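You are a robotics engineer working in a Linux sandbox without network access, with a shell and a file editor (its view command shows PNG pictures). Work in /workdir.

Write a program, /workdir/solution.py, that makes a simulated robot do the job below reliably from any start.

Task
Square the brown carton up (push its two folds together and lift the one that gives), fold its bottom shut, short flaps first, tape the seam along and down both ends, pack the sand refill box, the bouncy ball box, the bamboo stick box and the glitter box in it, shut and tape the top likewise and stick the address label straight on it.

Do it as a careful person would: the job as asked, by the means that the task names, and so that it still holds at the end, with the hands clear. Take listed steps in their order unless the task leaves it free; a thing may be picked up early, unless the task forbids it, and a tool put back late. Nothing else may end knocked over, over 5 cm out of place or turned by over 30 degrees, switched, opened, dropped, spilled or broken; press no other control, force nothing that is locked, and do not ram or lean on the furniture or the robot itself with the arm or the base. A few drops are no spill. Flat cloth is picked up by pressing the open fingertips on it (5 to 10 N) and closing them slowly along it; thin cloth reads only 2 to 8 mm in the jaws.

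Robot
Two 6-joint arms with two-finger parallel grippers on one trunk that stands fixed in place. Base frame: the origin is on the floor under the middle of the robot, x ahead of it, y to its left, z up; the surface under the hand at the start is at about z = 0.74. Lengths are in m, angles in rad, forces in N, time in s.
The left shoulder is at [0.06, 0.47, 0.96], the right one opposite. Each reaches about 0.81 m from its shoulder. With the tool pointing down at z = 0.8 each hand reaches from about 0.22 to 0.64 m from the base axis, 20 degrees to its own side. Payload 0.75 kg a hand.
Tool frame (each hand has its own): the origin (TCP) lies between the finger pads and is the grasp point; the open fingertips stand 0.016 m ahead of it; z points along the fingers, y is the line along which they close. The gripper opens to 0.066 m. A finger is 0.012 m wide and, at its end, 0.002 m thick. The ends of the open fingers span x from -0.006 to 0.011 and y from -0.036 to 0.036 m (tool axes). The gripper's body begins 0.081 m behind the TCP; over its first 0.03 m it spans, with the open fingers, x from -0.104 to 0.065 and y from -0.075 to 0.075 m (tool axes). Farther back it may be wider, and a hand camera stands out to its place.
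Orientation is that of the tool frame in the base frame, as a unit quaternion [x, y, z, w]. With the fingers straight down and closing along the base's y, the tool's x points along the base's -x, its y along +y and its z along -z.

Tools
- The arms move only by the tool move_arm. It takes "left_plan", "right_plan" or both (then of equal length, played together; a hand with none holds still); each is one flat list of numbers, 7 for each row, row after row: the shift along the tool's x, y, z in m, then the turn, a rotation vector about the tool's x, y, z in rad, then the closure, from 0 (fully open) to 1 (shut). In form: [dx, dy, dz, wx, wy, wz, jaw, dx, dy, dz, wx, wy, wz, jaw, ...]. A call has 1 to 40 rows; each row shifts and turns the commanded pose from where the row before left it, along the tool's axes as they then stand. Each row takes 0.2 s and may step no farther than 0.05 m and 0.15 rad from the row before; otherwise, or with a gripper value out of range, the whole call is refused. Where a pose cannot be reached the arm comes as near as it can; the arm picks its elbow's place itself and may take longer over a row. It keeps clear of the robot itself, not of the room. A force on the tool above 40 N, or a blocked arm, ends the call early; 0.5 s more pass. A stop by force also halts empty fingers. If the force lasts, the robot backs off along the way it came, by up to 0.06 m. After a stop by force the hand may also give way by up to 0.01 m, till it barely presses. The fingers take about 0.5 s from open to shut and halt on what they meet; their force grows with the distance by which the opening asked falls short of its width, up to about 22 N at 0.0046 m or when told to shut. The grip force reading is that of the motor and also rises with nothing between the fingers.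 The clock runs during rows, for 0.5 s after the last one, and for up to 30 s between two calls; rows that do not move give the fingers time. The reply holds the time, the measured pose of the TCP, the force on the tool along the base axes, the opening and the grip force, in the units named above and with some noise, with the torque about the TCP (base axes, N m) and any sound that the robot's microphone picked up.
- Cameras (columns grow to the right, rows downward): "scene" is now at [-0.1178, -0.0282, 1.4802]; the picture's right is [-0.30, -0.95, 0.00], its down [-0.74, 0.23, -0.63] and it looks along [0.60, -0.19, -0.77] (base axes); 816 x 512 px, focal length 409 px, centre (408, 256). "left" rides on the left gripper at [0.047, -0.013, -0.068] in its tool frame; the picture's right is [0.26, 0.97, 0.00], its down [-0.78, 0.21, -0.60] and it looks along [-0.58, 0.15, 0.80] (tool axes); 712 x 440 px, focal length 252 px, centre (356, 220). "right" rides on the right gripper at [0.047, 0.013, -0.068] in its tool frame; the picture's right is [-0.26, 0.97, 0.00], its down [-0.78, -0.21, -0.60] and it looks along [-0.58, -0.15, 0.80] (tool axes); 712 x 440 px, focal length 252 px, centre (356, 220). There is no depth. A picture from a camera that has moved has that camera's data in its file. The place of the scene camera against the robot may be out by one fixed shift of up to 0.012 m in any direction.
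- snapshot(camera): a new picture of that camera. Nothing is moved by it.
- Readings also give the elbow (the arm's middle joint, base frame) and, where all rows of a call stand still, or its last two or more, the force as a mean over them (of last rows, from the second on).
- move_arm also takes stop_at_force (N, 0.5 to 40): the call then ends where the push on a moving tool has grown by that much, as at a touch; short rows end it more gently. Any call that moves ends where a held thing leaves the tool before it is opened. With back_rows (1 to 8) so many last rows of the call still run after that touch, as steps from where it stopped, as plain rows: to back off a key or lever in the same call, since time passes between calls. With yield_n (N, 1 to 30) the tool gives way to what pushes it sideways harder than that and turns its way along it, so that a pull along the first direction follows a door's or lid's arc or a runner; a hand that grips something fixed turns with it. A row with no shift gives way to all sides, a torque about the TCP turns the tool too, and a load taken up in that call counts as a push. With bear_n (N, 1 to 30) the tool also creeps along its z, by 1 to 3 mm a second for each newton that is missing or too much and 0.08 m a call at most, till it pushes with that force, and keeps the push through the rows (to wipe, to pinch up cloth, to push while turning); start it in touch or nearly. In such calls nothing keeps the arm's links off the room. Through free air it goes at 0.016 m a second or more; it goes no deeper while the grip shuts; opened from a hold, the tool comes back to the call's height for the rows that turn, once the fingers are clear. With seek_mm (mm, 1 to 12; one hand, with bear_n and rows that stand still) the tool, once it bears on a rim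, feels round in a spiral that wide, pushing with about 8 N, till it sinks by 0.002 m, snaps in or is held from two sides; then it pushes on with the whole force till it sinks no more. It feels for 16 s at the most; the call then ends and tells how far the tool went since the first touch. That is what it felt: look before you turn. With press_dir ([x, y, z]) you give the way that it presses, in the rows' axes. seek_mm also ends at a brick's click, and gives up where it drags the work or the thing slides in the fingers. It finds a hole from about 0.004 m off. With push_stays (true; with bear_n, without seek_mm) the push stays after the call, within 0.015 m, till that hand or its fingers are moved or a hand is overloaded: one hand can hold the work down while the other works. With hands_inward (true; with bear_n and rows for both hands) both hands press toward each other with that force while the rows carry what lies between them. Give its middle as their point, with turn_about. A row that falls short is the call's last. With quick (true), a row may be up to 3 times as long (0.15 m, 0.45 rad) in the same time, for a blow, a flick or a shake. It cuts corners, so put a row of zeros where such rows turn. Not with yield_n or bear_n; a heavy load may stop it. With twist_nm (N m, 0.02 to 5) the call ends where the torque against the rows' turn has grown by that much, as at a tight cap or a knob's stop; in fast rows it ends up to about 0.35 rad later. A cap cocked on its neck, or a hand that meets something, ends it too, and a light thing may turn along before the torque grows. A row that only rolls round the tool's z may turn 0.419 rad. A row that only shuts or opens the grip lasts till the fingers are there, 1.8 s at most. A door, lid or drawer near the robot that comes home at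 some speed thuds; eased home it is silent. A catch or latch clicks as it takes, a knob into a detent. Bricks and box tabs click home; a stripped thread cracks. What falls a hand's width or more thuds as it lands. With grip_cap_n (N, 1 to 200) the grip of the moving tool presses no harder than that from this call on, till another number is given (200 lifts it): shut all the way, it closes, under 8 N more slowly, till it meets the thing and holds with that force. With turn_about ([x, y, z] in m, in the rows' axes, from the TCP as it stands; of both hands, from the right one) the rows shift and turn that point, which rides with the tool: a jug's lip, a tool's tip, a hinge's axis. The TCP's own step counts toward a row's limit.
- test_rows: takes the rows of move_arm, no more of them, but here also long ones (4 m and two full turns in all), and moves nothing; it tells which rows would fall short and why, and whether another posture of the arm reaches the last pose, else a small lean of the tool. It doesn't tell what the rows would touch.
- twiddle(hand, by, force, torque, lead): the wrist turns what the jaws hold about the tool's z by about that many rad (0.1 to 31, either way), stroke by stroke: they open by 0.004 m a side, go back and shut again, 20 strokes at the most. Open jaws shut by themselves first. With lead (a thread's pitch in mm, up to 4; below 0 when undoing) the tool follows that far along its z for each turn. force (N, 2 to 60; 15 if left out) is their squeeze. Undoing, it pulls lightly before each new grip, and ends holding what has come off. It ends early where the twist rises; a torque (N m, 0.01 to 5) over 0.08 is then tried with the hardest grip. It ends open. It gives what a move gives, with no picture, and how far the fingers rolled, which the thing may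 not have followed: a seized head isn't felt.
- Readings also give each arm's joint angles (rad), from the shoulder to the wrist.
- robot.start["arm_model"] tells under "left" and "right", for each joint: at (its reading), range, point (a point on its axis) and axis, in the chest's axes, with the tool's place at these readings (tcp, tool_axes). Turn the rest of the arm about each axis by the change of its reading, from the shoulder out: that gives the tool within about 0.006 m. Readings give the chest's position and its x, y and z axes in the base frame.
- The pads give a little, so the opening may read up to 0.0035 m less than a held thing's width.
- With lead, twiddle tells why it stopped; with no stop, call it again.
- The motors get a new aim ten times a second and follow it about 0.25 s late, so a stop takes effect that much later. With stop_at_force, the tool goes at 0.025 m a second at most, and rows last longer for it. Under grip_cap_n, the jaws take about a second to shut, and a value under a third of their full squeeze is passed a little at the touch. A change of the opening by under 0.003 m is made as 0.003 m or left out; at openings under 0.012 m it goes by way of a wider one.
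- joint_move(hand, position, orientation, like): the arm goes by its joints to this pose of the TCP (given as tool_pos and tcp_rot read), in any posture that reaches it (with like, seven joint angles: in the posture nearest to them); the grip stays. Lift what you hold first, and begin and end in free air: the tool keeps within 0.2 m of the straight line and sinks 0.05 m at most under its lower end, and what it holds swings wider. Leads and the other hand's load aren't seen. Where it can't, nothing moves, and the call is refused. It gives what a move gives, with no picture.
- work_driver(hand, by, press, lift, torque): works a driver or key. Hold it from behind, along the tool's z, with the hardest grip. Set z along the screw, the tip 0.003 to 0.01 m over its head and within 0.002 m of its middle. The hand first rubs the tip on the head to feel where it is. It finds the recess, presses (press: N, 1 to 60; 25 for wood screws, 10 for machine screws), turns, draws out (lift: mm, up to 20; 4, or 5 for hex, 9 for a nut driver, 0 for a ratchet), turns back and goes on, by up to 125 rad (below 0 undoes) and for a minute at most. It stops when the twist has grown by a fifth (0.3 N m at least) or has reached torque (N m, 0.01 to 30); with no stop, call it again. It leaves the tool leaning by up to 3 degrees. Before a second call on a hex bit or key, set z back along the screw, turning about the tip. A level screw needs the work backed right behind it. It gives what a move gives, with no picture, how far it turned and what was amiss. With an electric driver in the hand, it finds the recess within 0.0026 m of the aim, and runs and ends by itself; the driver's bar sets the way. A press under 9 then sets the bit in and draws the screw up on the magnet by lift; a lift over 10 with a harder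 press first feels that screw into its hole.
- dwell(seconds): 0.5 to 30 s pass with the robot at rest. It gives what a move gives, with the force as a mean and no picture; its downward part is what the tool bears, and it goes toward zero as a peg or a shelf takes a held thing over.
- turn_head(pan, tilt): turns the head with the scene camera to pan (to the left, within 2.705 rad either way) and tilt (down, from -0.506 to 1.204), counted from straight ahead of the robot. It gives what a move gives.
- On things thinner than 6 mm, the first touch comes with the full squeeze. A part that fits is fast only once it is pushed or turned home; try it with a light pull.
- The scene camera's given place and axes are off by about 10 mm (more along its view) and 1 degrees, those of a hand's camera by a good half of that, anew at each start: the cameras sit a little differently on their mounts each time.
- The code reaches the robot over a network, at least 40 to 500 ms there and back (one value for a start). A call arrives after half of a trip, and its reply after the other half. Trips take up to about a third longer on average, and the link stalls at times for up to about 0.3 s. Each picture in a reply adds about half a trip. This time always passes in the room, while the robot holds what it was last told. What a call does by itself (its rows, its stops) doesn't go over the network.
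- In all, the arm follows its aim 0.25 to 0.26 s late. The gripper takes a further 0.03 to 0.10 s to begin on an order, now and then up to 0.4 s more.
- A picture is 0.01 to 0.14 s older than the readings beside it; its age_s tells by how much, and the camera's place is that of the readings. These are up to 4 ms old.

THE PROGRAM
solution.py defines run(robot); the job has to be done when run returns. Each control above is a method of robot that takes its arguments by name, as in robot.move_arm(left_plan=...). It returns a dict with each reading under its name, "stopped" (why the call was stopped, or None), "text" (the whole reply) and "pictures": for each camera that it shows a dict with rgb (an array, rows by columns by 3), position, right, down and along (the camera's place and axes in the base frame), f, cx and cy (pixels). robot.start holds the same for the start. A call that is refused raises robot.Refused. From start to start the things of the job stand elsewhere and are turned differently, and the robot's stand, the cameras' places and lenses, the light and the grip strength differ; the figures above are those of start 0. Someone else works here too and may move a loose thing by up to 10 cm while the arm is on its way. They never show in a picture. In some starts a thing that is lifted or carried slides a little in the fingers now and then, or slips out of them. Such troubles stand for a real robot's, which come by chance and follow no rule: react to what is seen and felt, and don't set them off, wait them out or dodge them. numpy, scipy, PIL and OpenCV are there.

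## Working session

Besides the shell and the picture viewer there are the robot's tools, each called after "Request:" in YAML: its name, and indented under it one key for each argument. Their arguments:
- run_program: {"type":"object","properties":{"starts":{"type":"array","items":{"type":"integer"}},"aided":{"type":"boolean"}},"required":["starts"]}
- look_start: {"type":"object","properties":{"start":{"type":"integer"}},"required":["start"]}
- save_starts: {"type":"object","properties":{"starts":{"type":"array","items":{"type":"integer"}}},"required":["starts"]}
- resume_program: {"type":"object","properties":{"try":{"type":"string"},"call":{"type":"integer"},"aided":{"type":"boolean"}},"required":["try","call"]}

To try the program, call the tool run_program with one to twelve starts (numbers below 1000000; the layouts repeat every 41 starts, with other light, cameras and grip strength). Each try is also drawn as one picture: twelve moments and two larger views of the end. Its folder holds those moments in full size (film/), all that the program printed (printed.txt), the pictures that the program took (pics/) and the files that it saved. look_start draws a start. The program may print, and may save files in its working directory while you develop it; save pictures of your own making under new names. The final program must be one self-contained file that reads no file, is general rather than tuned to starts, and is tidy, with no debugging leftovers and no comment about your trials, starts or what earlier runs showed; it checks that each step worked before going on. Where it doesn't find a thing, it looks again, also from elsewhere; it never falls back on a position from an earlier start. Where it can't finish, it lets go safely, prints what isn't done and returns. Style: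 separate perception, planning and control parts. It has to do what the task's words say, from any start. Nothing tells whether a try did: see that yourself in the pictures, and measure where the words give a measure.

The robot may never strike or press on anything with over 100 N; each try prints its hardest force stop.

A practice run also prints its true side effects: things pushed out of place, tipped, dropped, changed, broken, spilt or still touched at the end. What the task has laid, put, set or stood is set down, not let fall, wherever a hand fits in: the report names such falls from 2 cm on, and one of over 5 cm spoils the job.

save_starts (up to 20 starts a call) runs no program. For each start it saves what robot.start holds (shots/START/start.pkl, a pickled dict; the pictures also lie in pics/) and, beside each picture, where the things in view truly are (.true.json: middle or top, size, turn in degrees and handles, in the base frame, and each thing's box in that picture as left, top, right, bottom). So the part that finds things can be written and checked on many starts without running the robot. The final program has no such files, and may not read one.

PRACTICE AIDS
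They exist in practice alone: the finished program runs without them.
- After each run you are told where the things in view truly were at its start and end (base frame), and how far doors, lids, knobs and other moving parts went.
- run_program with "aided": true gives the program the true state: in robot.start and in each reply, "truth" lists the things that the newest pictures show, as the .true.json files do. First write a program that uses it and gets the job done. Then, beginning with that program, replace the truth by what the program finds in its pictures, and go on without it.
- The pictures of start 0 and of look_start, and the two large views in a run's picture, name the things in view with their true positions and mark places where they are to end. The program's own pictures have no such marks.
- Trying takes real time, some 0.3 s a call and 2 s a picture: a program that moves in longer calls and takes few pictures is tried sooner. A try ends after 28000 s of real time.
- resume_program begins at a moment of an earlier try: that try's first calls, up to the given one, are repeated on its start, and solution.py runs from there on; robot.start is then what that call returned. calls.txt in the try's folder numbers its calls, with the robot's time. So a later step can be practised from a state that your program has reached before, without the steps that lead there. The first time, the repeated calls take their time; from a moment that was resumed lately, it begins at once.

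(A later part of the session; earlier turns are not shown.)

View /tmp/a.png

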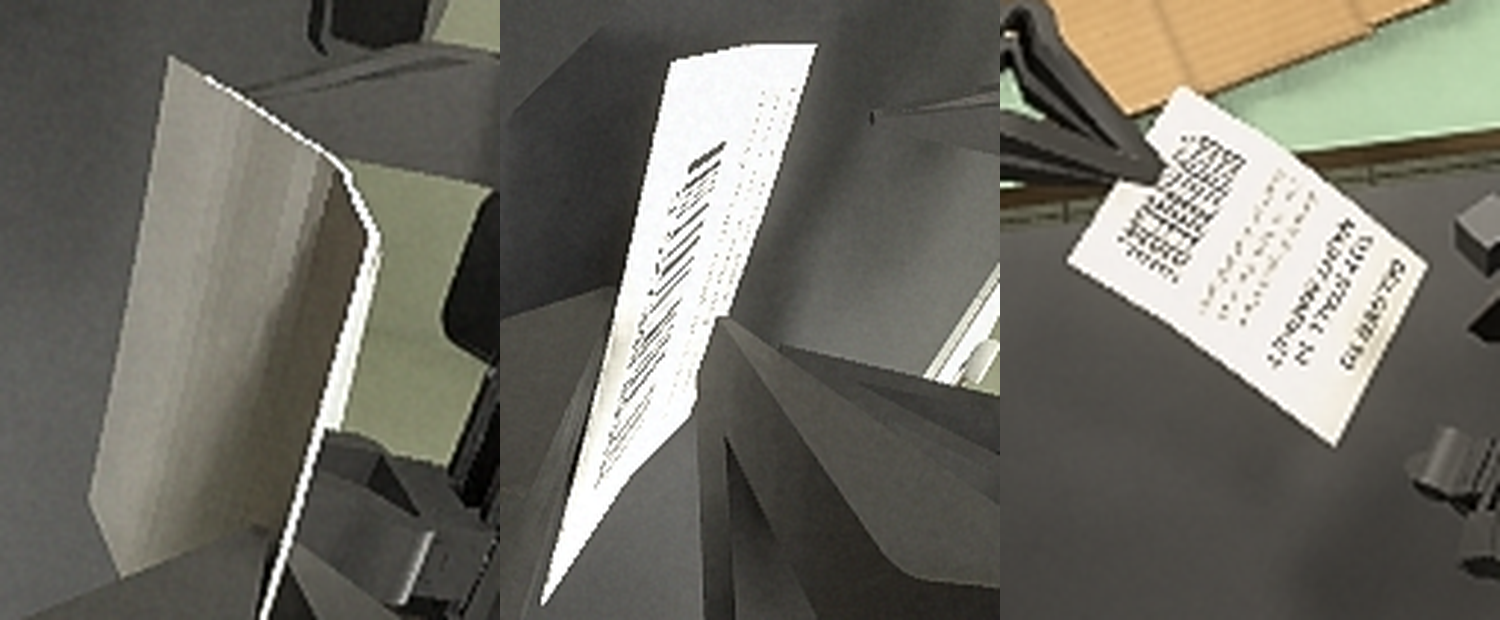

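```bash
cd /workdir; sed -n 140,608p src/see.py
```

```text
# ------------------------------------------------ perception: fitting shapes

class Outline:
    """Points on the visible outline of convex parts (in the camera's frame), and the picture's edges near them."""

    def __init__(self, view, colour, parts, spacing=0.006, only=None):
        self.view, self.colour = view, colour
        i, j = np.triu_indices(parts.shape[1], 1)
        planes = np.cross(parts[:, i], parts[:, j])
        planes /= np.linalg.norm(planes, axis=2, keepdims=True) + 1e-12
        sides = planes @ parts.transpose(0, 2, 1)
        facing = (sides.max(axis=2) < 1e-7).astype(int) - (sides.min(axis=2) > -1e-7)
        part, edge = np.nonzero(facing if only is None else facing * (np.arange(len(parts)) == only)[:, None])
        counts = np.round(np.linalg.norm(parts[part, i[edge]] - parts[part, j[edge]], axis=1) / spacing - 0.2).astype(int)
        share = np.concatenate([np.zeros(0)] + [(np.arange(n) + 0.5) / n for n in counts])
        part, edge = np.repeat(part, counts), np.repeat(edge, counts)
        self.part, self.ends, self.share = part, (i[edge], j[edge]), share[:, None]
        outward, points = planes[part, edge] * facing[part, edge, None], self.points(parts)
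        uv, (rows, columns) = view.pixels(points), view.blind.shape
        seen = (points[:, 2] > 0.03) & (view.blind[np.clip(uv[:, 1], 0, rows - 1).astype(int), np.clip(uv[:, 0], 0, columns - 1).astype(int)] == 0)
        behind = np.full(len(part), np.inf)
        if len(parts) > 1:
            behind = self.depth_behind(parts, points + outward * (0.002 + 1.5 * points[:, 2:] / view.f))
        keep = seen & (behind > 0.012)
        self.part, self.ends, self.share = part[keep], (i[edge][keep], j[edge][keep]), self.share[keep]
        self.uv, self.depth, self.outer = uv[keep], points[keep, 2], np.isinf(behind[keep])
        self.normal = outward[keep, :2] / np.linalg.norm(outward[keep, :2], axis=1, keepdims=True)

    def points(self, parts):
        return parts[..., self.part, self.ends[0], :] * (1 - self.share) + parts[..., self.part, self.ends[1], :] * self.share

    @staticmethod
    def depth_behind(slabs, points):
        """How far behind each point its line of sight first meets one of the slabs."""
        into = np.linalg.inv((slabs[:, [4, 2, 1]] - slabs[:, :1]) / 2)
        origin, ray = -slabs.mean(axis=1, keepdims=True) @ into, points @ into + 1e-12
        a, b = (-1 - origin) / ray, (1 - origin) / ray
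        enter, leave = np.minimum(a, b).max(axis=2), np.maximum(a, b).min(axis=2)
        return (np.where((enter < leave) & (leave > 0), enter, np.inf).min(axis=0) - 1) * np.linalg.norm(points, axis=1)

    def match(self, reach):
        """For each point: how many pixels farther out the best edge within reach lies, and how clear it is (0 to 1)."""
        view, reach = self.view, int(reach)
        if len(self.uv) == 0:
            return np.zeros(0), np.zeros(0)
        across = np.arange(-reach - 4, reach + 5)
        lines = self.uv[:, None] + across[:, None] * self.normal[:, None]
        beside = (self.normal[:, ::-1] * (1.5, -1.5))[:, None]
        rgb, own, table = (sum(sample(image, lines + k * beside) for k in (-1, 0, 1)) / 3
                           for image in (view.rgb, view.mask(self.colour), view.mask("table")))
        step = np.linalg.norm(rgb[:, 2:] - rgb[:, :-2], axis=2) / (rgb[:, 1:-1].mean(axis=2) + 60)
        inside, outside = np.maximum(own[:, :-8], own[:, 2:-6]), np.minimum(own[:, 6:-2], own[:, 8:])
        change = inside * (1 - outside) * (0.5 + 0.5 * table[:, 6:-2]) * (1 - table[:, 2:-6])
        clear = (1 - np.exp(-step[:, 3:-3] / 0.15)) * np.where(self.outer[:, None], change, 0.6)
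        clear *= (sample(view.blind, lines)[:, 4:-4] == 0) & (step[:, 3:-3] >= np.maximum(step[:, 2:-4], step[:, 4:-2]))
        best, rows = np.argmax(clear * np.exp(-0.7 * (across[4:-4] / reach) ** 2), axis=1), np.arange(len(lines))
        a, b, c = (step[rows, best + k] for k in (2, 3, 4))
        return best - reach + np.clip(0.5 * (c - a) / np.maximum(2 * b - a - c, 1e-6), -0.5, 0.5), clear[rows, best]

    def agreement(self, within=0.002):
        """For each point: whether a clear edge lies on it."""
        offset, clear = self.match(4 + 1000 * within)
        return (clear > 0.12) & (np.abs(offset) < 1 + within * self.view.f / self.depth)


def refine(sights, x, spread, reaches):
    """Fit the numbers x to the pictures' edges. `sights(x)` lists (view, colour, parts in the camera's frame)."""
    free, first, x = np.nonzero(spread)[0], np.array(x, float), np.array(x, float)
    for reach in reaches:
        tries = [sights(x)] + [sights(x + 0.01 * spread * (np.arange(len(x)) == i)) for i in free]
        rows = []
        for k, sight in enumerate(tries[0]):
            outline, view = Outline(*sight), sight[0]
            offset, clear = outline.match(reach * (0.5 if view.camera == "scene" else 1) + 1)
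            moved = ((view.pixels(outline.points(np.array([t[k][2] for t in tries[1:]]))) - outline.uv) * outline.normal).sum(axis=2)
            noise = np.hypot(0.6, np.where(outline.outer, 0.001, 0.003) * view.f / outline.depth)
            rows.append(np.column_stack([100 * moved.T / noise[:, None], offset / noise, 0.1 * reach / noise, clear * (clear > 0.1)]))
        rows = np.vstack(rows)
        J, miss, slack, clear = rows[:, :-3], *rows[:, -3:].T
        change, prior = np.zeros(len(free)), (x - first)[free] / spread[free]
        for soft in (4, 2, 1, 1):
            weight = 0.15 * clear / (1 + ((miss - J @ change) / (soft * (1 + slack))) ** 2)
            change = np.linalg.solve(J.T @ (weight[:, None] * J) + np.eye(len(free)), J.T @ (weight * miss) - prior)
        x[free] += change * spread[free]
    return x


def climb(score, x, step):
    """A nearby x with a higher score."""
    x, step, best, halvings = np.array(x, float), np.array(step, float), score(x), 0
    for _ in range(16):
        before = best
        for i, sign in product(np.nonzero(step)[0], (1, -1)):
            y = x + sign * step * (np.arange(len(x)) == i)
            best, x = max((best, x), (score(y), y), key=lambda k: k[0])
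        if best == before:
            step, halvings = step / 2, halvings + 1
            if halvings == 3:
                break
    return x


class Model:
    """A thing that is built from a few numbers; for a thing that lies loose the first three are its x, y and yaw."""

    def __init__(self, build, shapes_of, x, spread):
        self.build, self.shapes_of, self.x, self.spread = build, shapes_of, np.array(x, float), np.array(spread, float)

    def thing(self):
        return self.build(self.x)

    def shapes(self, x):
        return self.shapes_of(self.build(x))

    def sights(self, views, x):
        shapes = self.shapes(x)
        return [(view, colour, apply(view.inward, parts)) for view in views for colour, parts in shapes]

    def fit(self, views, reaches=(24, 12, 6, 4)):
        self.x = refine(partial(self.sights, views), self.x, self.spread, reaches)
        return self

    def support(self, views):
        """The share of the outline that the pictures bear out; low where little of it is in view."""
        outlines = [Outline(*sight) for sight in self.sights(views, self.x)]
        agree = np.concatenate([outline.agreement()[outline.outer] for outline in outlines])
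        return agree.sum() / (len(agree) + 6)

    def merit(self, views):
        """The support, and half as much again where the thing's colours fill its outline."""
        shapes = self.shapes(self.x)
        area = sum((view.painted(apply(view.inward, parts)) > view.blind).sum() for view in views for _, parts in shapes)
        return self.support(views) + 0.5 * sum(view.overlap(shapes) for view in views) / (area + 50)

    def search(self, views, places, yaws):
        """Take the place and yaw at which the thing best covers its colours."""
        def score(x):
            shapes = self.shapes(x)
            return sum(view.overlap(shapes) * (1 if view.camera == "scene" else 0.1) for view in views)

        seeds = sorted((np.r_[place[:2], yaw, self.x[3:]] for place in places for yaw in yaws), key=score)[-2:]
        step = np.r_[0.012, 0.012, 0.12, np.zeros(len(self.x) - 3)]
        step[3:4] = 0.5 * self.spread[3:4]
        self.x = max((climb(score, seed, step) for seed in seeds), key=score)
        return self

    def scan(self, views, index, values, part):
        """Take the value of one number at which most of a part's outline meets edges."""
        def score(value):
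            x = np.where(np.arange(len(self.x)) == index, value, self.x)
            outlines = [Outline(*sight, only=part) for sight in self.sights(views, x)]
            return sum((outline.agreement(0.005) - 0.5).sum() for outline in outlines)

        self.x[index] = max(values, key=lambda v: score(v) - ((v - self.x[index]) / self.spread[index]) ** 2)


def prism(middle, radius, *heights):
    return np.array([[[*(middle[:2] + radius * vec(np.cos(a), np.sin(a))), z]
                      for z in heights for a in np.linspace(0, 2 * np.pi, 24, endpoint=False)]])


GUN_SHAPES = [("red", CORNERS[None] * (0.0636, 0.0095, 0.015) + (0.005, 0.001, 0)), ("red", prism(ROLL, 0.038, 0.024)),
              ("tape", prism(ROLL, ROLL_RADIUS, -0.025, 0.024))]
PLACE_SPREAD = (0.03, 0.03, 0.3)


def numbers(frame):
    return [frame[0, 3], frame[1, 3], yaw_of(frame)]


def gun_shapes(frame):
    return [(colour, apply(frame, parts)) for colour, parts in GUN_SHAPES]


def gun_model(frame):
    return Model(lambda x: level(x[0], x[1], GUN_Z, x[2]) @ pose(-ROLL), gun_shapes, numbers(frame @ pose(ROLL)), PLACE_SPREAD)


def near_gun_model(frame):
    """The gun as one hand sees it, whose own height is not quite known."""
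    return Model(lambda x: level(x[0], x[1], x[3], x[2]) @ pose(-ROLL), gun_shapes, [*numbers(frame @ pose(ROLL)), GUN_Z],
                 (*PLACE_SPREAD, 0.01))


def held_gun_model(frame):
    """The gun as it may have slid and turned in the fingers."""
    return Model(lambda x: frame @ pose(GUN_PINCH) @ twist(x) @ pose(-GUN_PINCH), gun_shapes, np.zeros(6),
                 (0.005, 0.001, 0.004, 0.015, 0.1, 0.015))


def label_model(frame):
    corners = CORNERS[None, ::2] * LABEL_HALF
    return Model(lambda x: level(x[0], x[1], frame[2, 3], wrap(x[2], np.pi)), lambda T: [("white", apply(T, corners))],
                 numbers(frame), PLACE_SPREAD)


def box_model(name, box):
    return Model(lambda x: Box(level(x[0], x[1], box.frame[2, 3], x[2]), box.size),
                 lambda b: [(BOX_COLOURS[name], b.corners()[None])], numbers(box.frame), PLACE_SPREAD)


def carton_model(carton, skew_spread=0.04, flap_spread=4):
    def lying(x):
        return Carton.lying_on(level(x[0], x[1], TABLE, x[2]) @ pose(WIDE * np.cos(x[3]) * EY), x[3])

    def standing(x):
        return Carton(level(x[0], x[1], carton.frame[2, 3], x[2]), x[3], [x[4:], carton.flaps[1]])

    def shapes(c):
        return [("card", c.panels())]

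    if carton.lies():
        return Model(lying, shapes, [*carton.frame[:2, 3], yaw_of(carton.ground()), carton.skew], (*PLACE_SPREAD, skew_spread))
    return Model(standing, shapes, [*numbers(carton.frame), carton.skew, *carton.flaps[0]],
                 np.r_[PLACE_SPREAD, skew_spread, np.ones(4) * flap_spread])


def found(views, model_for, colour, z, yaws, most=4, within=lambda place: True):
    """The best fit of a thing to any patch of its colour in the robot's reach, as (merit, model)."""
    best, places = (-np.inf, None), []
    for place in (view.on_plane(uv, z) for view in views for uv in view.blobs(colour)[:3 * most]):
        if -0.15 < place[0] < 0.74 and -0.74 < place[1] < 0.45 and within(place) and all(np.linalg.norm(place - p) > 0.03 for p in places):
            places.append(place)
    for place in places[:most]:
        model = model_for().search(views, [place], yaws).fit(views, (10, 6, 4))
        best = max(best, (model.merit(views), model), key=lambda k: k[0])
    return best


def slot_darkness(view, ground):
    """How dark the flat carton is where the slots between its upper flaps should be."""
    x, y = np.meshgrid(np.r_[np.linspace(-0.11, -0.06, 8), np.linspace(0.06, 0.11, 8)], np.linspace(-0.052, -0.028, 25))
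    uv = view.pixels(apply(view.inward @ ground, np.dstack([x, y, np.full(x.shape, 0.01)])))
    shade, seen = sample(view.brightness, uv), sample(view.blind, uv).max(axis=0) == 0
    return (1 - shade.min(axis=0) / np.median(shade, axis=0))[seen].sum() / (seen.sum() + 1)


def table_bounds(view):
    """The x of the table's near edge and of the foot of the leaflet, and the y of the table's left edge."""
    xs, ys = np.arange(0.18, 0.85, 0.003), np.arange(-0.6, 0.5, 0.003)
    x, y = np.meshgrid(xs, ys, indexing="ij")
    uv = view.pixels(apply(view.inward, np.dstack([x, y, np.full(x.shape, TABLE)])))
    table = cv2.morphologyEx((sample(view.mask("table"), uv) > 0.5).astype(np.uint8), cv2.MORPH_OPEN, np.ones((3, 3)))
    _, patches, stats, _ = cv2.connectedComponentsWithStats(table)
    if len(stats) < 2:
        raise Trouble("the table is not in sight")
    main = patches == 1 + np.argmax(stats[1:, cv2.CC_STAT_AREA])
    front, left = xs[np.argmax(main.sum(axis=1) > 25)], ys[::-1][np.argmax(main.sum(axis=0)[::-1] > 25)]
    ends = (table * x).max(axis=0)[(ys > left - 0.6) & (ys < left - 0.25)]
    return front, np.median(ends), left


def calibrated(views, models, calibration):
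    """Fit the calibration and the things' places to many pictures at once."""
    cuts = np.cumsum([len(calibration)] + [len(model.x) for model in models])[:-1]
    last = {}

    def remembered(key, function, x):
        if key not in last or not np.array_equal(last[key][0], x):
            last[key] = x, function()
        return last[key][1]

    def sights(x):
        own, *rest = np.split(x, cuts)
        shapes = [shape for model, y in zip(models, rest) for shape in remembered(model, partial(model.shapes, y), y)]
        inward = [remembered(view, partial(view.placed, own), own[CALIBRATION[view.camera]]) for view in views]
        return [(view, colour, apply(T, parts)) for view, T in zip(views, inward) for colour, parts in shapes]

    x = refine(sights, np.concatenate([calibration] + [model.x for model in models]),
               np.concatenate([CALIBRATION_SPREAD] + [model.spread for model in models]), (45, 30, 18, 10, 6, 4, 3))
    calibration, *rest = np.split(x, cuts)
    for model, y in zip(models, rest):
        model.x = y
    return calibration


# --------------------------------------------- perception: keeping up to date

HEAD_PAN, HEAD_TILT = -0.15, 1.0
FLAT = rad(2)


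def yaws_to(end, step):
    return rad(np.arange(0, end, step))


def find_flat_carton(views):
    flat = Carton.lying_on(pose(TABLE * EZ), FLAT)
    merit, model = found(views, partial(carton_model, flat, 0.005), "card", TABLE, yaws_to(180, 15))
    if model is not None:
        turned = model.x + np.pi * (np.arange(4) == 2)
        model.x = max((model.x, turned), key=lambda x: slot_darkness(views[0], model.build(x).ground()))
    return merit, model


def find_gun(views):
    return found(views, partial(gun_model, np.eye(4)), "tape", GUN_Z + 0.01, yaws_to(360, 20))


def find_label(views):
    merit, model = found(views, partial(label_model, pose(LABEL_Z * EZ)), "white", LABEL_Z, yaws_to(180, 20), 6,
                         lambda p: p[0] > 0.35 and p[1] > -0.3)
    return merit - 0.45, model


def find_box(views, name, floors=(TABLE,), tumbled=False, others=()):
    """A box on one of the floors, but not within other things; `tumbled` allows for any face being up."""
    def possible(z, place):
        return (place[0] < 0.187) == (z == STAND) and (len(others) == 0 or clearance(place, np.array(others)) > 0.012)

    a, b, c = BOX_SIZES[name]
    fits = [found(views, partial(box_model, name, Box(pose((z + size[2] / 2) * EZ), size)), BOX_COLOURS[name], z + 0.02,
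                  yaws_to(180, 20), within=partial(possible, z))
            for z in floors for size in [(a, b, c), (a, c, b), (b, c, a)][:3 if tumbled else 1]]
    return max(fits, key=lambda k: k[0])


class Eyes:
    """Takes the pictures and keeps the room's record of the things up to date."""

    SURE = 0.55

    def __init__(self, robot, rig, room):
        self.robot, self.rig, self.room = robot, rig, room
        self.calibration = np.zeros(len(CALIBRATION_SPREAD))

    def view(self, camera, hide_loads=True):
        reading = {**self.rig.reading, **self.robot.snapshot(camera=camera)}
        return View(camera, reading, self.calibration, {hand: self.rig.arms[hand].load if hide_loads else None for hand in HANDS})

    def views_of(self, point):
        """Pictures from the head, and from each hand that is near the point and faces it."""
        def faces(T):
            way = apply(inv(T), point) - HAND_CAMERA
            return np.linalg.norm(way) < 0.38 and unit(way) @ HAND_CAMERA_AXIS > 0.55

        return [self.view(camera) for camera in ["scene"] + [hand for hand in HANDS if faces(self.rig.pose(hand))]]

    def record(self, models):
        room, things = self.room, {name: model.thing() for name, model in models.items()}
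        room.carton, room.gun, room.feeder = (things.get(name) for name in ("carton", "gun", "label"))
        room.boxes = {name: things[name] for name in BOX_SIZES if name in things}

    def survey(self, stand_back):
        """Find all things, and calibrate the arms and cameras on them."""
        finders = {"carton": find_flat_carton, "gun": find_gun, "label": find_label,
                   **{name: partial(find_box, name=name) for name in BOX_SIZES}}
        missing = list(finders)
        for attempt, pan in enumerate((0, 0, 0.15, -0.15)):
            self.robot.turn_head(pan=HEAD_PAN + pan, tilt=HEAD_TILT)
            stand_back()
            first = self.view("scene")
            self.room.table_front, self.room.leaflet_front, self.room.table_left = table_bounds(first)
            fits = {name: find([first]) for name, find in finders.items()}
            models = {name: model for name, (merit, model) in fits.items() if merit > 0.65}
            if "carton" not in models:
                continue
            self.record(models)
            views = self.hand_views(stand_back, 6 + attempt)
            views.insert(0, self.view("scene"))
            if any(model.support(views[:1]) < 0.5 * model.support([first]) for model in models.values()):
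                continue
            calibration = calibrated(views, list(models.values()), self.calibration)
            for view in views:
                view.calibrate(calibration)
            models = {name: models[name] if name in models and models[name].support(views) > self.SURE else find(views)[1]
                      for name, find in finders.items()}
            missing = [name for name, model in models.items() if model is None or model.support(views) < 0.45]
            if not missing:
                self.calibration = calibration
                for hand in HANDS:
                    self.rig.set_offset(hand, calibration[CALIBRATION[hand]][:6])
                self.room.table_front, self.room.leaflet_front, self.room.table_left = table_bounds(views[0])
                return self.record(models)
        raise Trouble(f"the {' and the '.join(missing)} cannot be found")

    def hand_views(self, stand_back, count):
        rig, views = self.rig, []
        blocks = np.vstack([self.room.blocks(), [block(np.eye(4), (0.18, -1, 0), (1.2, 0.5, 0.785))]])
        for hand in HANDS:
            for q in survey_postures(hand, self.room.carton.frame[:3, 3], blocks, rig.arms[hand].aim, count):
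                with suppress(Trouble):
                    rig.travel(blocks, **{hand: q})
                views.append(self.view(hand))
            stand_back()
        return views

    def followed(self, name, views, models, find, least=0.4):
        """The model that fits best where it was expected; failing that, the thing is searched for afresh."""
        model = max((model.fit(views) for model in models), key=lambda m: m.merit(views))
        if model.support(views) < self.SURE:
            model = max([model] + [m for m in find(views)[1:] if m is not None], key=lambda m: m.merit(views))
        if model.support(views) < least:
            raise Trouble(f"the {name} is not in sight")
        return model

    def carton(self, skews=(), flaps=(), others=(), least=0.4):
        """The carton. It may have been opened to one of the skews, have had the listed flaps folded, or be one of the others."""
        old = self.room.carton
        guesses = [Carton.lying_on(old.ground(), rad(skew)) for skew in skews] or [old, *others]
        views, spread = self.views_of(old.frame[:3, 3]), 0.1 if skews else 0.04

        def search(views):
            places = [shifted(old.frame, (x, y, 0))[:3, 3] for x, y in product(np.linspace(-0.1, 0.1, 5), repeat=2)]
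            models = [carton_model(guess, spread) for guess in guesses]
            return [None] + [m.search(views[:1], places, m.x[2] + vec(-0.5, 0, 0.5)).fit(views) for m in models]

        model = self.followed("carton", views, [carton_model(guess, spread) for guess in guesses], search, least)
        for k in flaps:
            model.scan(views, 4 + k, np.arange(-42, 100, 6), 3 * k + 1)
        self.room.carton = model.fit(views, (6, 4)).thing()
        return self.room.carton

    def shut_on_top(self, carton):
        """Whether an evenly lit face is seen where a shut end would be uppermost, and not the shaded inside."""
        view, (x, y) = self.view("scene"), np.meshgrid(np.linspace(-0.085, 0.085, 30), np.linspace(-0.055, 0.055, 20))
        top = level(*carton.frame[:2, 3], ON_FLAPS + HIGH, yaw_of(carton.frame))
        uv = view.pixels(apply(view.inward @ top, np.dstack([x, y, 0 * x])))
        shade = sample(view.brightness, uv)[sample(view.blind, uv) == 0]
        return len(shade) > 100 and np.percentile(shade, 15) > 0.8 * np.percentile(shade, 90)

    def box(self, name):
        old = self.room.boxes[name]
        find = partial(find_box, name=name, floors=(TABLE, STAND), tumbled=True, others=self.room.gun_blocks())
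        self.room.boxes[name] = box = self.followed(name, self.views_of(old.frame[:3, 3]), [box_model(name, old)], find).thing()
        if box.frame[:3, 0] @ old.frame[:3, 0] < 0:
            box.frame = box.frame @ level(0, 0, 0, np.pi)
        return box

    def gun(self):
        views = self.views_of(apply(self.room.gun, ROLL))
        self.room.gun = self.followed("tape gun", views, [gun_model(self.room.gun)], find_gun).thing()
        if views[-1].camera == "right":
            model = near_gun_model(self.room.gun).fit(views[-1:], (12, 6, 4, 4))
            if model.support(views[-1:]) > self.SURE:
                self.room.gun = model.thing()
        return self.room.gun

    def everything(self):
        """Look for all loose things anew."""
        room = self.room
        looks = [self.carton] * (room.carton is not None) + [self.gun] * (room.gun is not None)
        for look in looks + [partial(self.box, name) for name in room.boxes]:
            with suppress(Trouble):
                look()

    def grip_on_gun(self, grip):
        """The tool's pose in the frame of the gun that it holds."""
        tool, views = self.rig.pose("right"), [self.view(camera, False) for camera in ("right", "scene")]
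        views[0].blind[1:-1, 1:-1] = 0
        return inv(held_gun_model(tool @ inv(grip)).fit(views, (40, 24, 12, 8, 4, 4)).thing()) @ tool

    def feeder(self):
        old = self.room.feeder
        self.room.feeder = self.followed("label", self.views_of(old[:3, 3]), [label_model(old)], find_label).thing()
        return self.room.feeder

    def label_on(self, rim):
        """The label's frame in that of the carton's top, or None if it does not lie there."""
        views, top = self.views_of(rim[:3, 3]), lifted(rim, BOARD)
        places = [apply(top, (x, y, 0)) for x, y in product((-0.03, 0, 0.03), (-0.02, 0.02))]
        model = label_model(top).search(views[:1], places, yaw_of(top) + vec(-0.3, 0, 0.3)).fit(views, (10, 6, 4))
        return inv(rim) @ model.thing() if model.merit(views) > 0.7 else None

    def shows(self, name, box):
        """Whether the box's colour is seen on its top face."""
        top = box.corners()[None, 1::2]
        return any((view.mask(BOX_COLOURS[name]) * view.painted(apply(view.inward, top)) * (1 - view.blind)).sum()
                   > 0.00025 * (view.f / np.linalg.norm(apply(view.inward, top[0, 0]))) ** 2 for view in self.views_of(top[0, 0]))
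```

```bash
cd /workdir; python3 - <<'E'
from PIL import Image
import glob, numpy as np
M=Image.new('RGB',(1500,780))
for k,n in enumerate((0,1,2,3,4,5,6,7,11)):
    f=sorted(glob.glob(f'runs/073_start{n}/pics/*_scene.png'),key=lambda s:int(s.split('/')[-1].split('_')[0]))[-1]
    im=Image.open(f).crop((220,110,620,318)); M.paste(im.resize((500,260),Image.LANCZOS),(500*(k%3),260*(k//3)))
M.save('/tmp/a.png')
E
```

```text
(no output)
```

View /tmp/a.png

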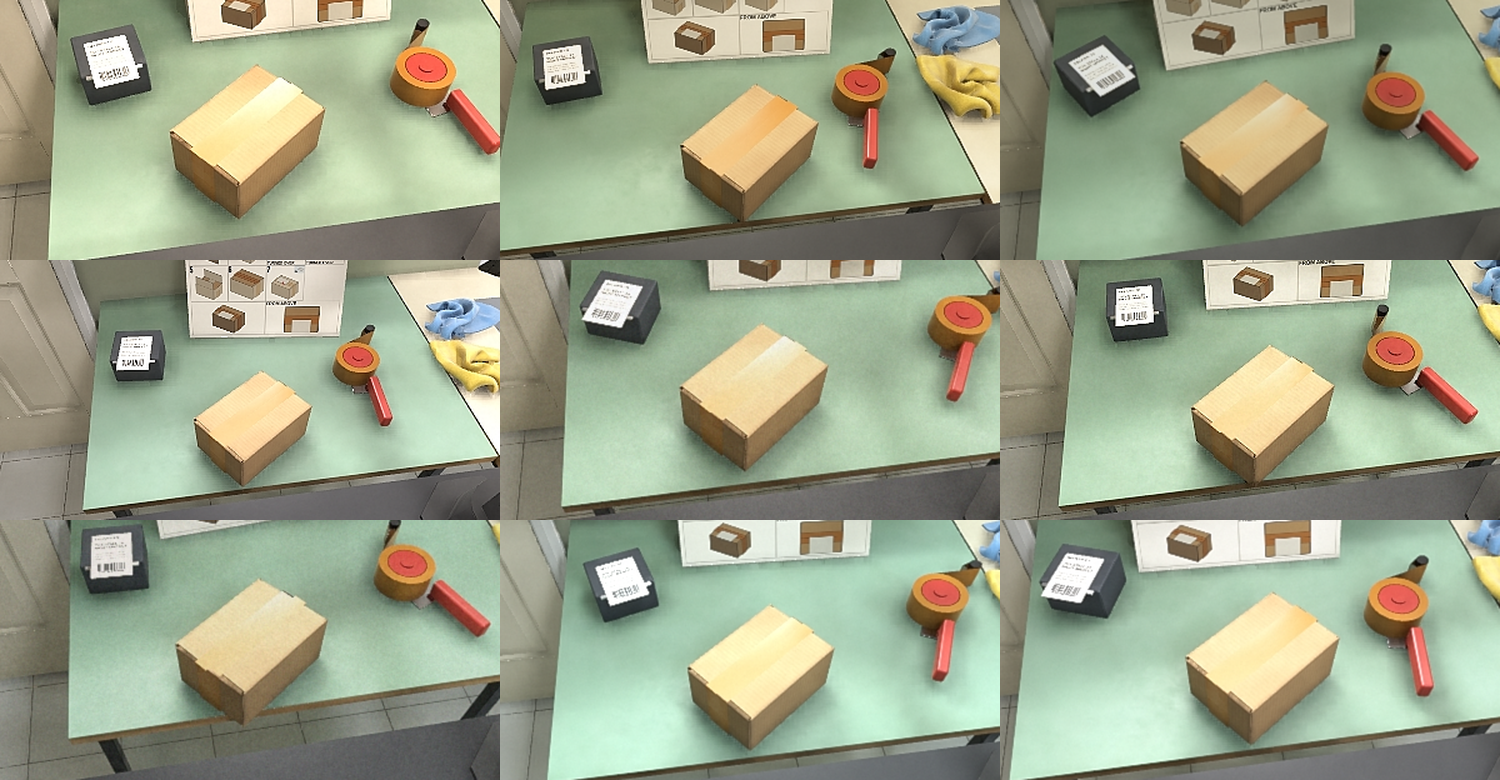

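```bash
cd /workdir; cat u2.py; cat src/plan.py; sed -n 1,60p src/dev.py; cat mk.sh mall.sh
```

```text
from data import *
from solution import *
from builtins import print
class Refused(Exception): pass
def room_of(n,step):
    D=pickle.load(open(f'runs/073_start{n}/states.pkl','rb')); d=pickle.loads(D[step]['state']); r=Room(); r.__dict__.update(d['room']); return r,d
if __name__=='__main__':
  room,_=room_of(2,13)
  for z in (ON_FLAPS,ON_BOTTOM):
    rim=level(0.37,-0.12,z+HIGH,rad(126)); run=taping_run(rim,GUN_GRIP)
    m,q=max(rate('right',run,room.blocks('carton','gun')),key=lambda k:k[0]); print('merit',m)
    for k,T in zip(TAPE_KEYS,run):
        w=follow('right',steps(forward('right',q),T),q); q=w[-1]
        Tt,elbow,wrist,ax=chain('right',q); lev=T[:3,3]-np.array([SHOULDER['right']]*2+[elbow]+[wrist]*3); J=np.vstack([np.cross(ax,lev).T,ax.T])
        print(np.round(k,3),q,'wrist',mm(wrist),'smin %.3f'%np.linalg.svd(J)[1][-1])
  for z in (ON_FLAPS,ON_BOTTOM):
    print('z',z)
    for y in (-0.12,-0.14,-0.16,-0.18,-0.2):
      row=[]
      for x,yaw in product((0.355,0.37,0.385),(124,128,133)):
        rim=level(x,y,z+HIGH,rad(yaw)); b=room.blocks('carton','gun')
        row.append('%.1f/%.1f/%.1f'%(best_merit('left',[hold_beside_seam(rim,0)],b),best_merit('left',holding_run(rim),b),best_merit('right',taping_run(rim,GUN_GRIP),b)))
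      print(y,*row)
  room,d=room_of(10,7); j=d['job']; print(j['gun_home'][:3,3],deg(yaw_of(j['gun_home'])),j['gun_grip'][:3,3])
  for g in (GUN_GRIP,j['gun_grip']): print([round(best_merit('right',run[::-1],room.blocks('table')),1) for _,run in gun_options(j['gun_home'],g)])
  print([round(best_merit('right',run,room.blocks('table')),1) for _,run in gun_options(j['gun_home'],GUN_GRIP)])
  print(postures('right',j['gun_home']@GUN_GRIP,-0.2),postures('right',j['gun_home']@j['gun_grip'],-0.2))


# -------------------------------------------------- planning: ways of the arms

HAND_BALLS = np.array(
    [[0, s * y, z, r] for s in (1, -1) for y, z, r in ((0.033, 0.012, 0.004), (0.04, -0.03, 0.018), (0.055, -0.10, 0.024))]
    + [[0, 0, 0.012, 0.004], [0, 0, -0.105, 0.03], [0, 0, -0.15, 0.036], [0, 0, -0.2, 0.042],
       [0.05, 0, -0.08, 0.018], [-0.05, 0, -0.105, 0.022], [-0.082, 0, -0.11, 0.028]])
FINGERTIPS, HAND_BODY = [0, 3, 6], [2, 5, 7, 8, 9, 10, 11, 12]
SINGULAR = 0.22
STIFFNESS = vec(200, 200, 300, 60, 60, 20)


def arm_balls(hand, q, load=None):
    """Balls (x, y, z, radius) that cover the hand, what it holds, and the forearm."""
    T, elbow, wrist, _ = chain(hand, q)
    own = HAND_BALLS if load is None else np.vstack([HAND_BALLS, load])
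    forearm = [[*(wrist + (elbow - wrist) * s), 0.04] for s in (0.25, 0.5, 0.75, 1)]
    return np.vstack([np.column_stack([apply(T, own[:, :3]), own[:, 3]]), forearm])


def distances(balls, blocks):
    """The distance of each ball from the nearest obstacle."""
    local = balls[:, :3] @ blocks[:, :3, :3].transpose(0, 2, 1) + blocks[:, None, :3, 3]
    out = np.abs(local) - blocks[:, None, 3, :3]
    return (np.linalg.norm(np.maximum(out, 0), axis=2) + np.minimum(out.max(axis=2), 0)).min(axis=0) - balls[:, 3]


def clearance(points, blocks):
    points = np.reshape(points, (-1, 3))
    return distances(np.column_stack([points, np.zeros(len(points))]), blocks).min()


def separation(a, b):
    return (np.linalg.norm(a[:, None, :3] - b[None, :, :3], axis=2) - a[:, None, 3] - b[None, :, 3]).min()


def ease(way):
    """How well postures keep from the joints' ends, the straight wrist and the stretched elbow: 1 is ample."""
    q = np.atleast_2d(way)
    return min((q - JOINT_LOW).min() / 0.2, (JOINT_HIGH - q).min() / 0.2, (np.abs(q[:, 4]).min() - 0.15) / 0.2,
               (q[:, 2].min() - 0.5) / 0.5)


def follow(hand, poses, q):
    """Joint angles along a close run of poses, beginning at q; None if the arm cannot follow."""
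    way = [q]
    for T in poses:
        q = inverse(hand, T, way[-1])
        if q is None or np.abs(q - way[-1]).max() > 0.8 or q[4] * way[-1][4] < 0:
            return None
        way.append(q)
    return way


def rate(hand, poses, blocks):
    """Merit (1 is ample, 0 is just possible) and first joint angles of each posture that can follow the poses."""
    if not all(postures(hand, T) for T in poses):
        return []
    run, found = through(poses, 0.04, 0.16), []
    for q in postures(hand, poses[0]):
        way = follow(hand, run, q)
        if way is not None:
            balls = np.array([arm_balls(hand, q) for q in way])
            balls[:, FINGERTIPS, 3] -= 0.012
            over_table = (balls[:, HAND_BODY, 2] - balls[:, HAND_BODY, 3]).min() - TABLE
            found.append((min(ease(way), distances(balls.reshape(-1, 4), blocks).min() / 0.02, over_table / 0.012, 1.0), way[0]))
    return found


def choose(hand, options, blocks, near=None):
    """The best of the options (key, poses), listed by preference, as (merit, key, first joint angles)."""
    best, best_worth = (-np.inf, None, None), -np.inf
    for i, (key, poses) in enumerate(options):
        handicap = 0.5 * i / max(len(options), 8)
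        if 1 - handicap <= best_worth:
            break
        for merit, q in rate(hand, poses, blocks):
            detour = 0 if near is None else 0.02 * np.abs(q - near).sum() + 0.1 * (q[4] * near[4] < 0)
            worth = merit - handicap - detour - (merit <= 0)
            if worth > best_worth:
                best, best_worth = (merit, key, q), worth
    return best


def between(corners, step=0.07):
    """Joint angles along straight lines in joint space."""
    return [corners[0]] + [a + (b - a) * s for a, b in zip(corners, corners[1:])
                           for s in np.linspace(0, 1, 2 + int(np.abs(b - a).max() / step))[1:]]


def free_way(hand, start, goal, blocks, other, load=None, wanted=0.025):
    """Corners of a joint path that keeps clear of the obstacles and of the other arm's balls."""
    def room(q):
        balls = arm_balls(hand, q, load)
        return min(distances(balls, blocks).min(), separation(balls, other) - 0.01)

    def raised(q, by):
        return np.clip(q + by * vec(0, -1, 0.25, 0, 0, 0), JOINT_LOW + 0.05, JOINT_HIGH - 0.05)

    def risen(q, by):
        if by == 0:
            return q
        way = follow(hand, steps(forward(hand, q), shifted(forward(hand, q), by * EZ)), q)
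        return way[-1] if way and ease(way[-1]) > 0 else raised(q, 2.2 * by)

    ends = room(start), room(goal)
    best = (-np.inf, None)
    for a, b, c in sorted(product((0, 0.06, 0.14), (0, 0.06, 0.14), (0, 0.3, 0.7)), key=lambda k: np.dot(k, (1, 1, 0.4))):
        first, last = risen(start, a), risen(goal, b)
        middle = [raised((first + last) / 2, c)]
        if start[4] * goal[4] < 0:
            middle = [np.r_[middle[0][:4], (SINGULAR + 0.05) * np.sign(q[4]), middle[0][5]] for q in (start, goal)]
        corners = [start, first, *middle, last, goal]
        way = np.array(between(corners))
        moved = [np.abs(way - q).max(axis=1) for q in (start, goal)]
        needed = np.minimum(wanted, np.minimum(ends[0] + 0.04 * moved[0], ends[1] + 0.04 * moved[1]) - 0.004)
        spare = min(room(q) - n for q, n in zip(way, needed))
        best = max(best, (spare, corners), key=lambda k: k[0])
        if spare >= 0:
            break
    if best[0] < -0.02:
        raise Trouble(f"there is no free way for the {hand} arm")
    return best[1]


def pushing(hand, q, point, force):
    """The aim with which a point of the tool, held up at posture q, pushes with a force."""
    T, elbow, wrist, joint_axes = chain(hand, q)
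    levers = apply(T, point) - np.array([SHOULDER[hand]] * 2 + [elbow] + [wrist] * 3)
    return q + np.cross(joint_axes, levers) @ force / STIFFNESS


# ================================================================ development only
import os, json, pickle, signal, threading, builtins, time, traceback
np.set_printoptions(precision=3, suppress=True, linewidth=200)
MOCK = 'MOCK' in os.environ; STEP = [0]
CFG = dict(resume=None, stop=None, watch=3000, truth=False, rescue=False, verbose=(), keep=False, extra=False)
def print(*a, **k):
    if MOCK: builtins.print(*a, **k)
    else:
        with open('log.txt', 'a') as f: builtins.print(*a, **k, file=f)
import sys, types
if __name__ != 'solution':
    _m = sys.modules['solution'] = types.ModuleType('solution')
    for _k, _v in list(globals().items()):
        if isinstance(_v, type) and _v.__module__ == __name__: _v.__module__ = 'solution'; setattr(_m, _k, _v)
def watchdog(seconds):
    def bark(*a): raise SystemError('watchdog')
    signal.signal(signal.SIGALRM, bark); signal.alarm(int(seconds))
    t = threading.Timer(seconds + 30, lambda: os._exit(3)); t.daemon = True; t.start()
OFFS = {12: ((16,-1,-12,-50,15,25), (-14,0,-7,31,20,4)), 21: ((11,-9,5,-67,-28,-71), (8,-13,26,13,-66,30)), 24: ((-9,8,-17,41,20,-82), (-13,-4,1,24,4,24))}
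def which(robot):
    p = vec(*robot.start['left_tool_pos'])
    for n in range(200):
        f = f'/workdir/shots/{n}/start.pkl'
        if os.path.exists(f) and np.linalg.norm(pickle.load(open(f, 'rb'))['left_tool_pos'] - p) < 0.002: return n
def mm(v): return '[' + ' '.join('%.0f' % x for x in np.ravel(v) * 1000) + ']'
def nn(v): return '[' + ' '.join('%.0f' % x for x in np.ravel(v)) + ']'
def describe(c):
    F = c.frame
    return 'at%s yaw%.0f up%.2f th%.0f fl%s%s' % (mm(F[:3, 3]), deg(yaw_of(F)), F[2, 2], deg(c.skew), nn(c.flaps[0]), '' if np.abs(c.flaps[1]).max() < 4 or c.flaps[1].min() > 86 else nn(c.flaps[1]))
WALLS = ('left', 'front', 'right', 'back')
def true_carton(things, flipped=False, skew=None, flaps=None):
    D = {t['name']: t for t in things if t['name'].startswith('brown carton') and 'inside' not in t['name']}
    th = [t['now'] if 'back' not in k else 180 - t['now'] for k, t in D.items() if k.endswith('wall')]
    th = rad(th[0]) if th else skew
    fl = np.zeros((2, 4)) if flaps is None else np.array(flaps)
    if flipped: fl = fl[::-1][:, [0, 3, 2, 1]]
    names = []
    for k, w in enumerate(WALLS):
        names.append('brown carton' + ('' if w == 'front' else f' {w} wall'))
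        for e, end in enumerate(('bottom', 'top')):
            names.append(f'brown carton {w} {end} flap')
            if names[-1] in D: fl[e, k] = D[names[-1]]['now']
    M = Carton(np.eye(4), th, fl).panels().mean(axis=1)
    P = np.array([m for m, n in zip(M, names) if n in D]); Q = np.array([D[n]['centre'] for n in names if n in D])
    if len(P) < 3: return None
    R = Rotation.align_vectors(Q - Q.mean(0), P - P.mean(0))[0].as_matrix(); F = pose(Q.mean(0) - R @ P.mean(0), R)
    if F[2, 2] < -0.5: F, fl = F @ pose(R=rot_x(np.pi)), fl[::-1][:, [0, 3, 2, 1]]
    return Carton(F, th, fl)
def true_box(t):
    F = level(*t['centre'], rad(t['yaw'] + 90)); return Box(F, BOX_SIZES[t['name']])
def true_gun(t): return level(*t['handles'][0], rad(t['yaw']))
def true_label(t):
    yaw = wrap(rad(t['yaw'] + 90), np.pi); return level(*t['centre'], yaw)
class Spy:
    def __init__(s, robot): s.r, s.n, s.start, s.Refused, s.t, s.pics = robot, 0, robot.start, robot.Refused, robot.start.get('t', 0), 0
    def __getattr__(s, k):
        def call(**kw):
            s.n += 1
#!/bin/bash
# ./mk.sh final | ./mk.sh dev "resume=['049_start12'], stop=5"
cd /workdir; P="src/head.py src/kin.py src/world.py src/see.py src/plan.py src/ways.py src/ctl.py src/job.py"
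if [ "$1" = final ]; then cat $P > solution.py; else cat $P src/dev.py $3 > solution.py; echo "CFG.update($2)" >> solution.py; fi
python3 -c "import solution"
#!/bin/bash
cd /workdir; (timeout 550 python3 mock.py $(seq 0 2 30) > /tmp/m0.txt 2>&1 & timeout 550 python3 mock.py $(seq 1 2 29) > /tmp/m1.txt 2>&1; wait); cat /tmp/m0.txt /tmp/m1.txt | sort -n | sed "s/low merit/lm/g; s/'//g" | cut -c1-300
```

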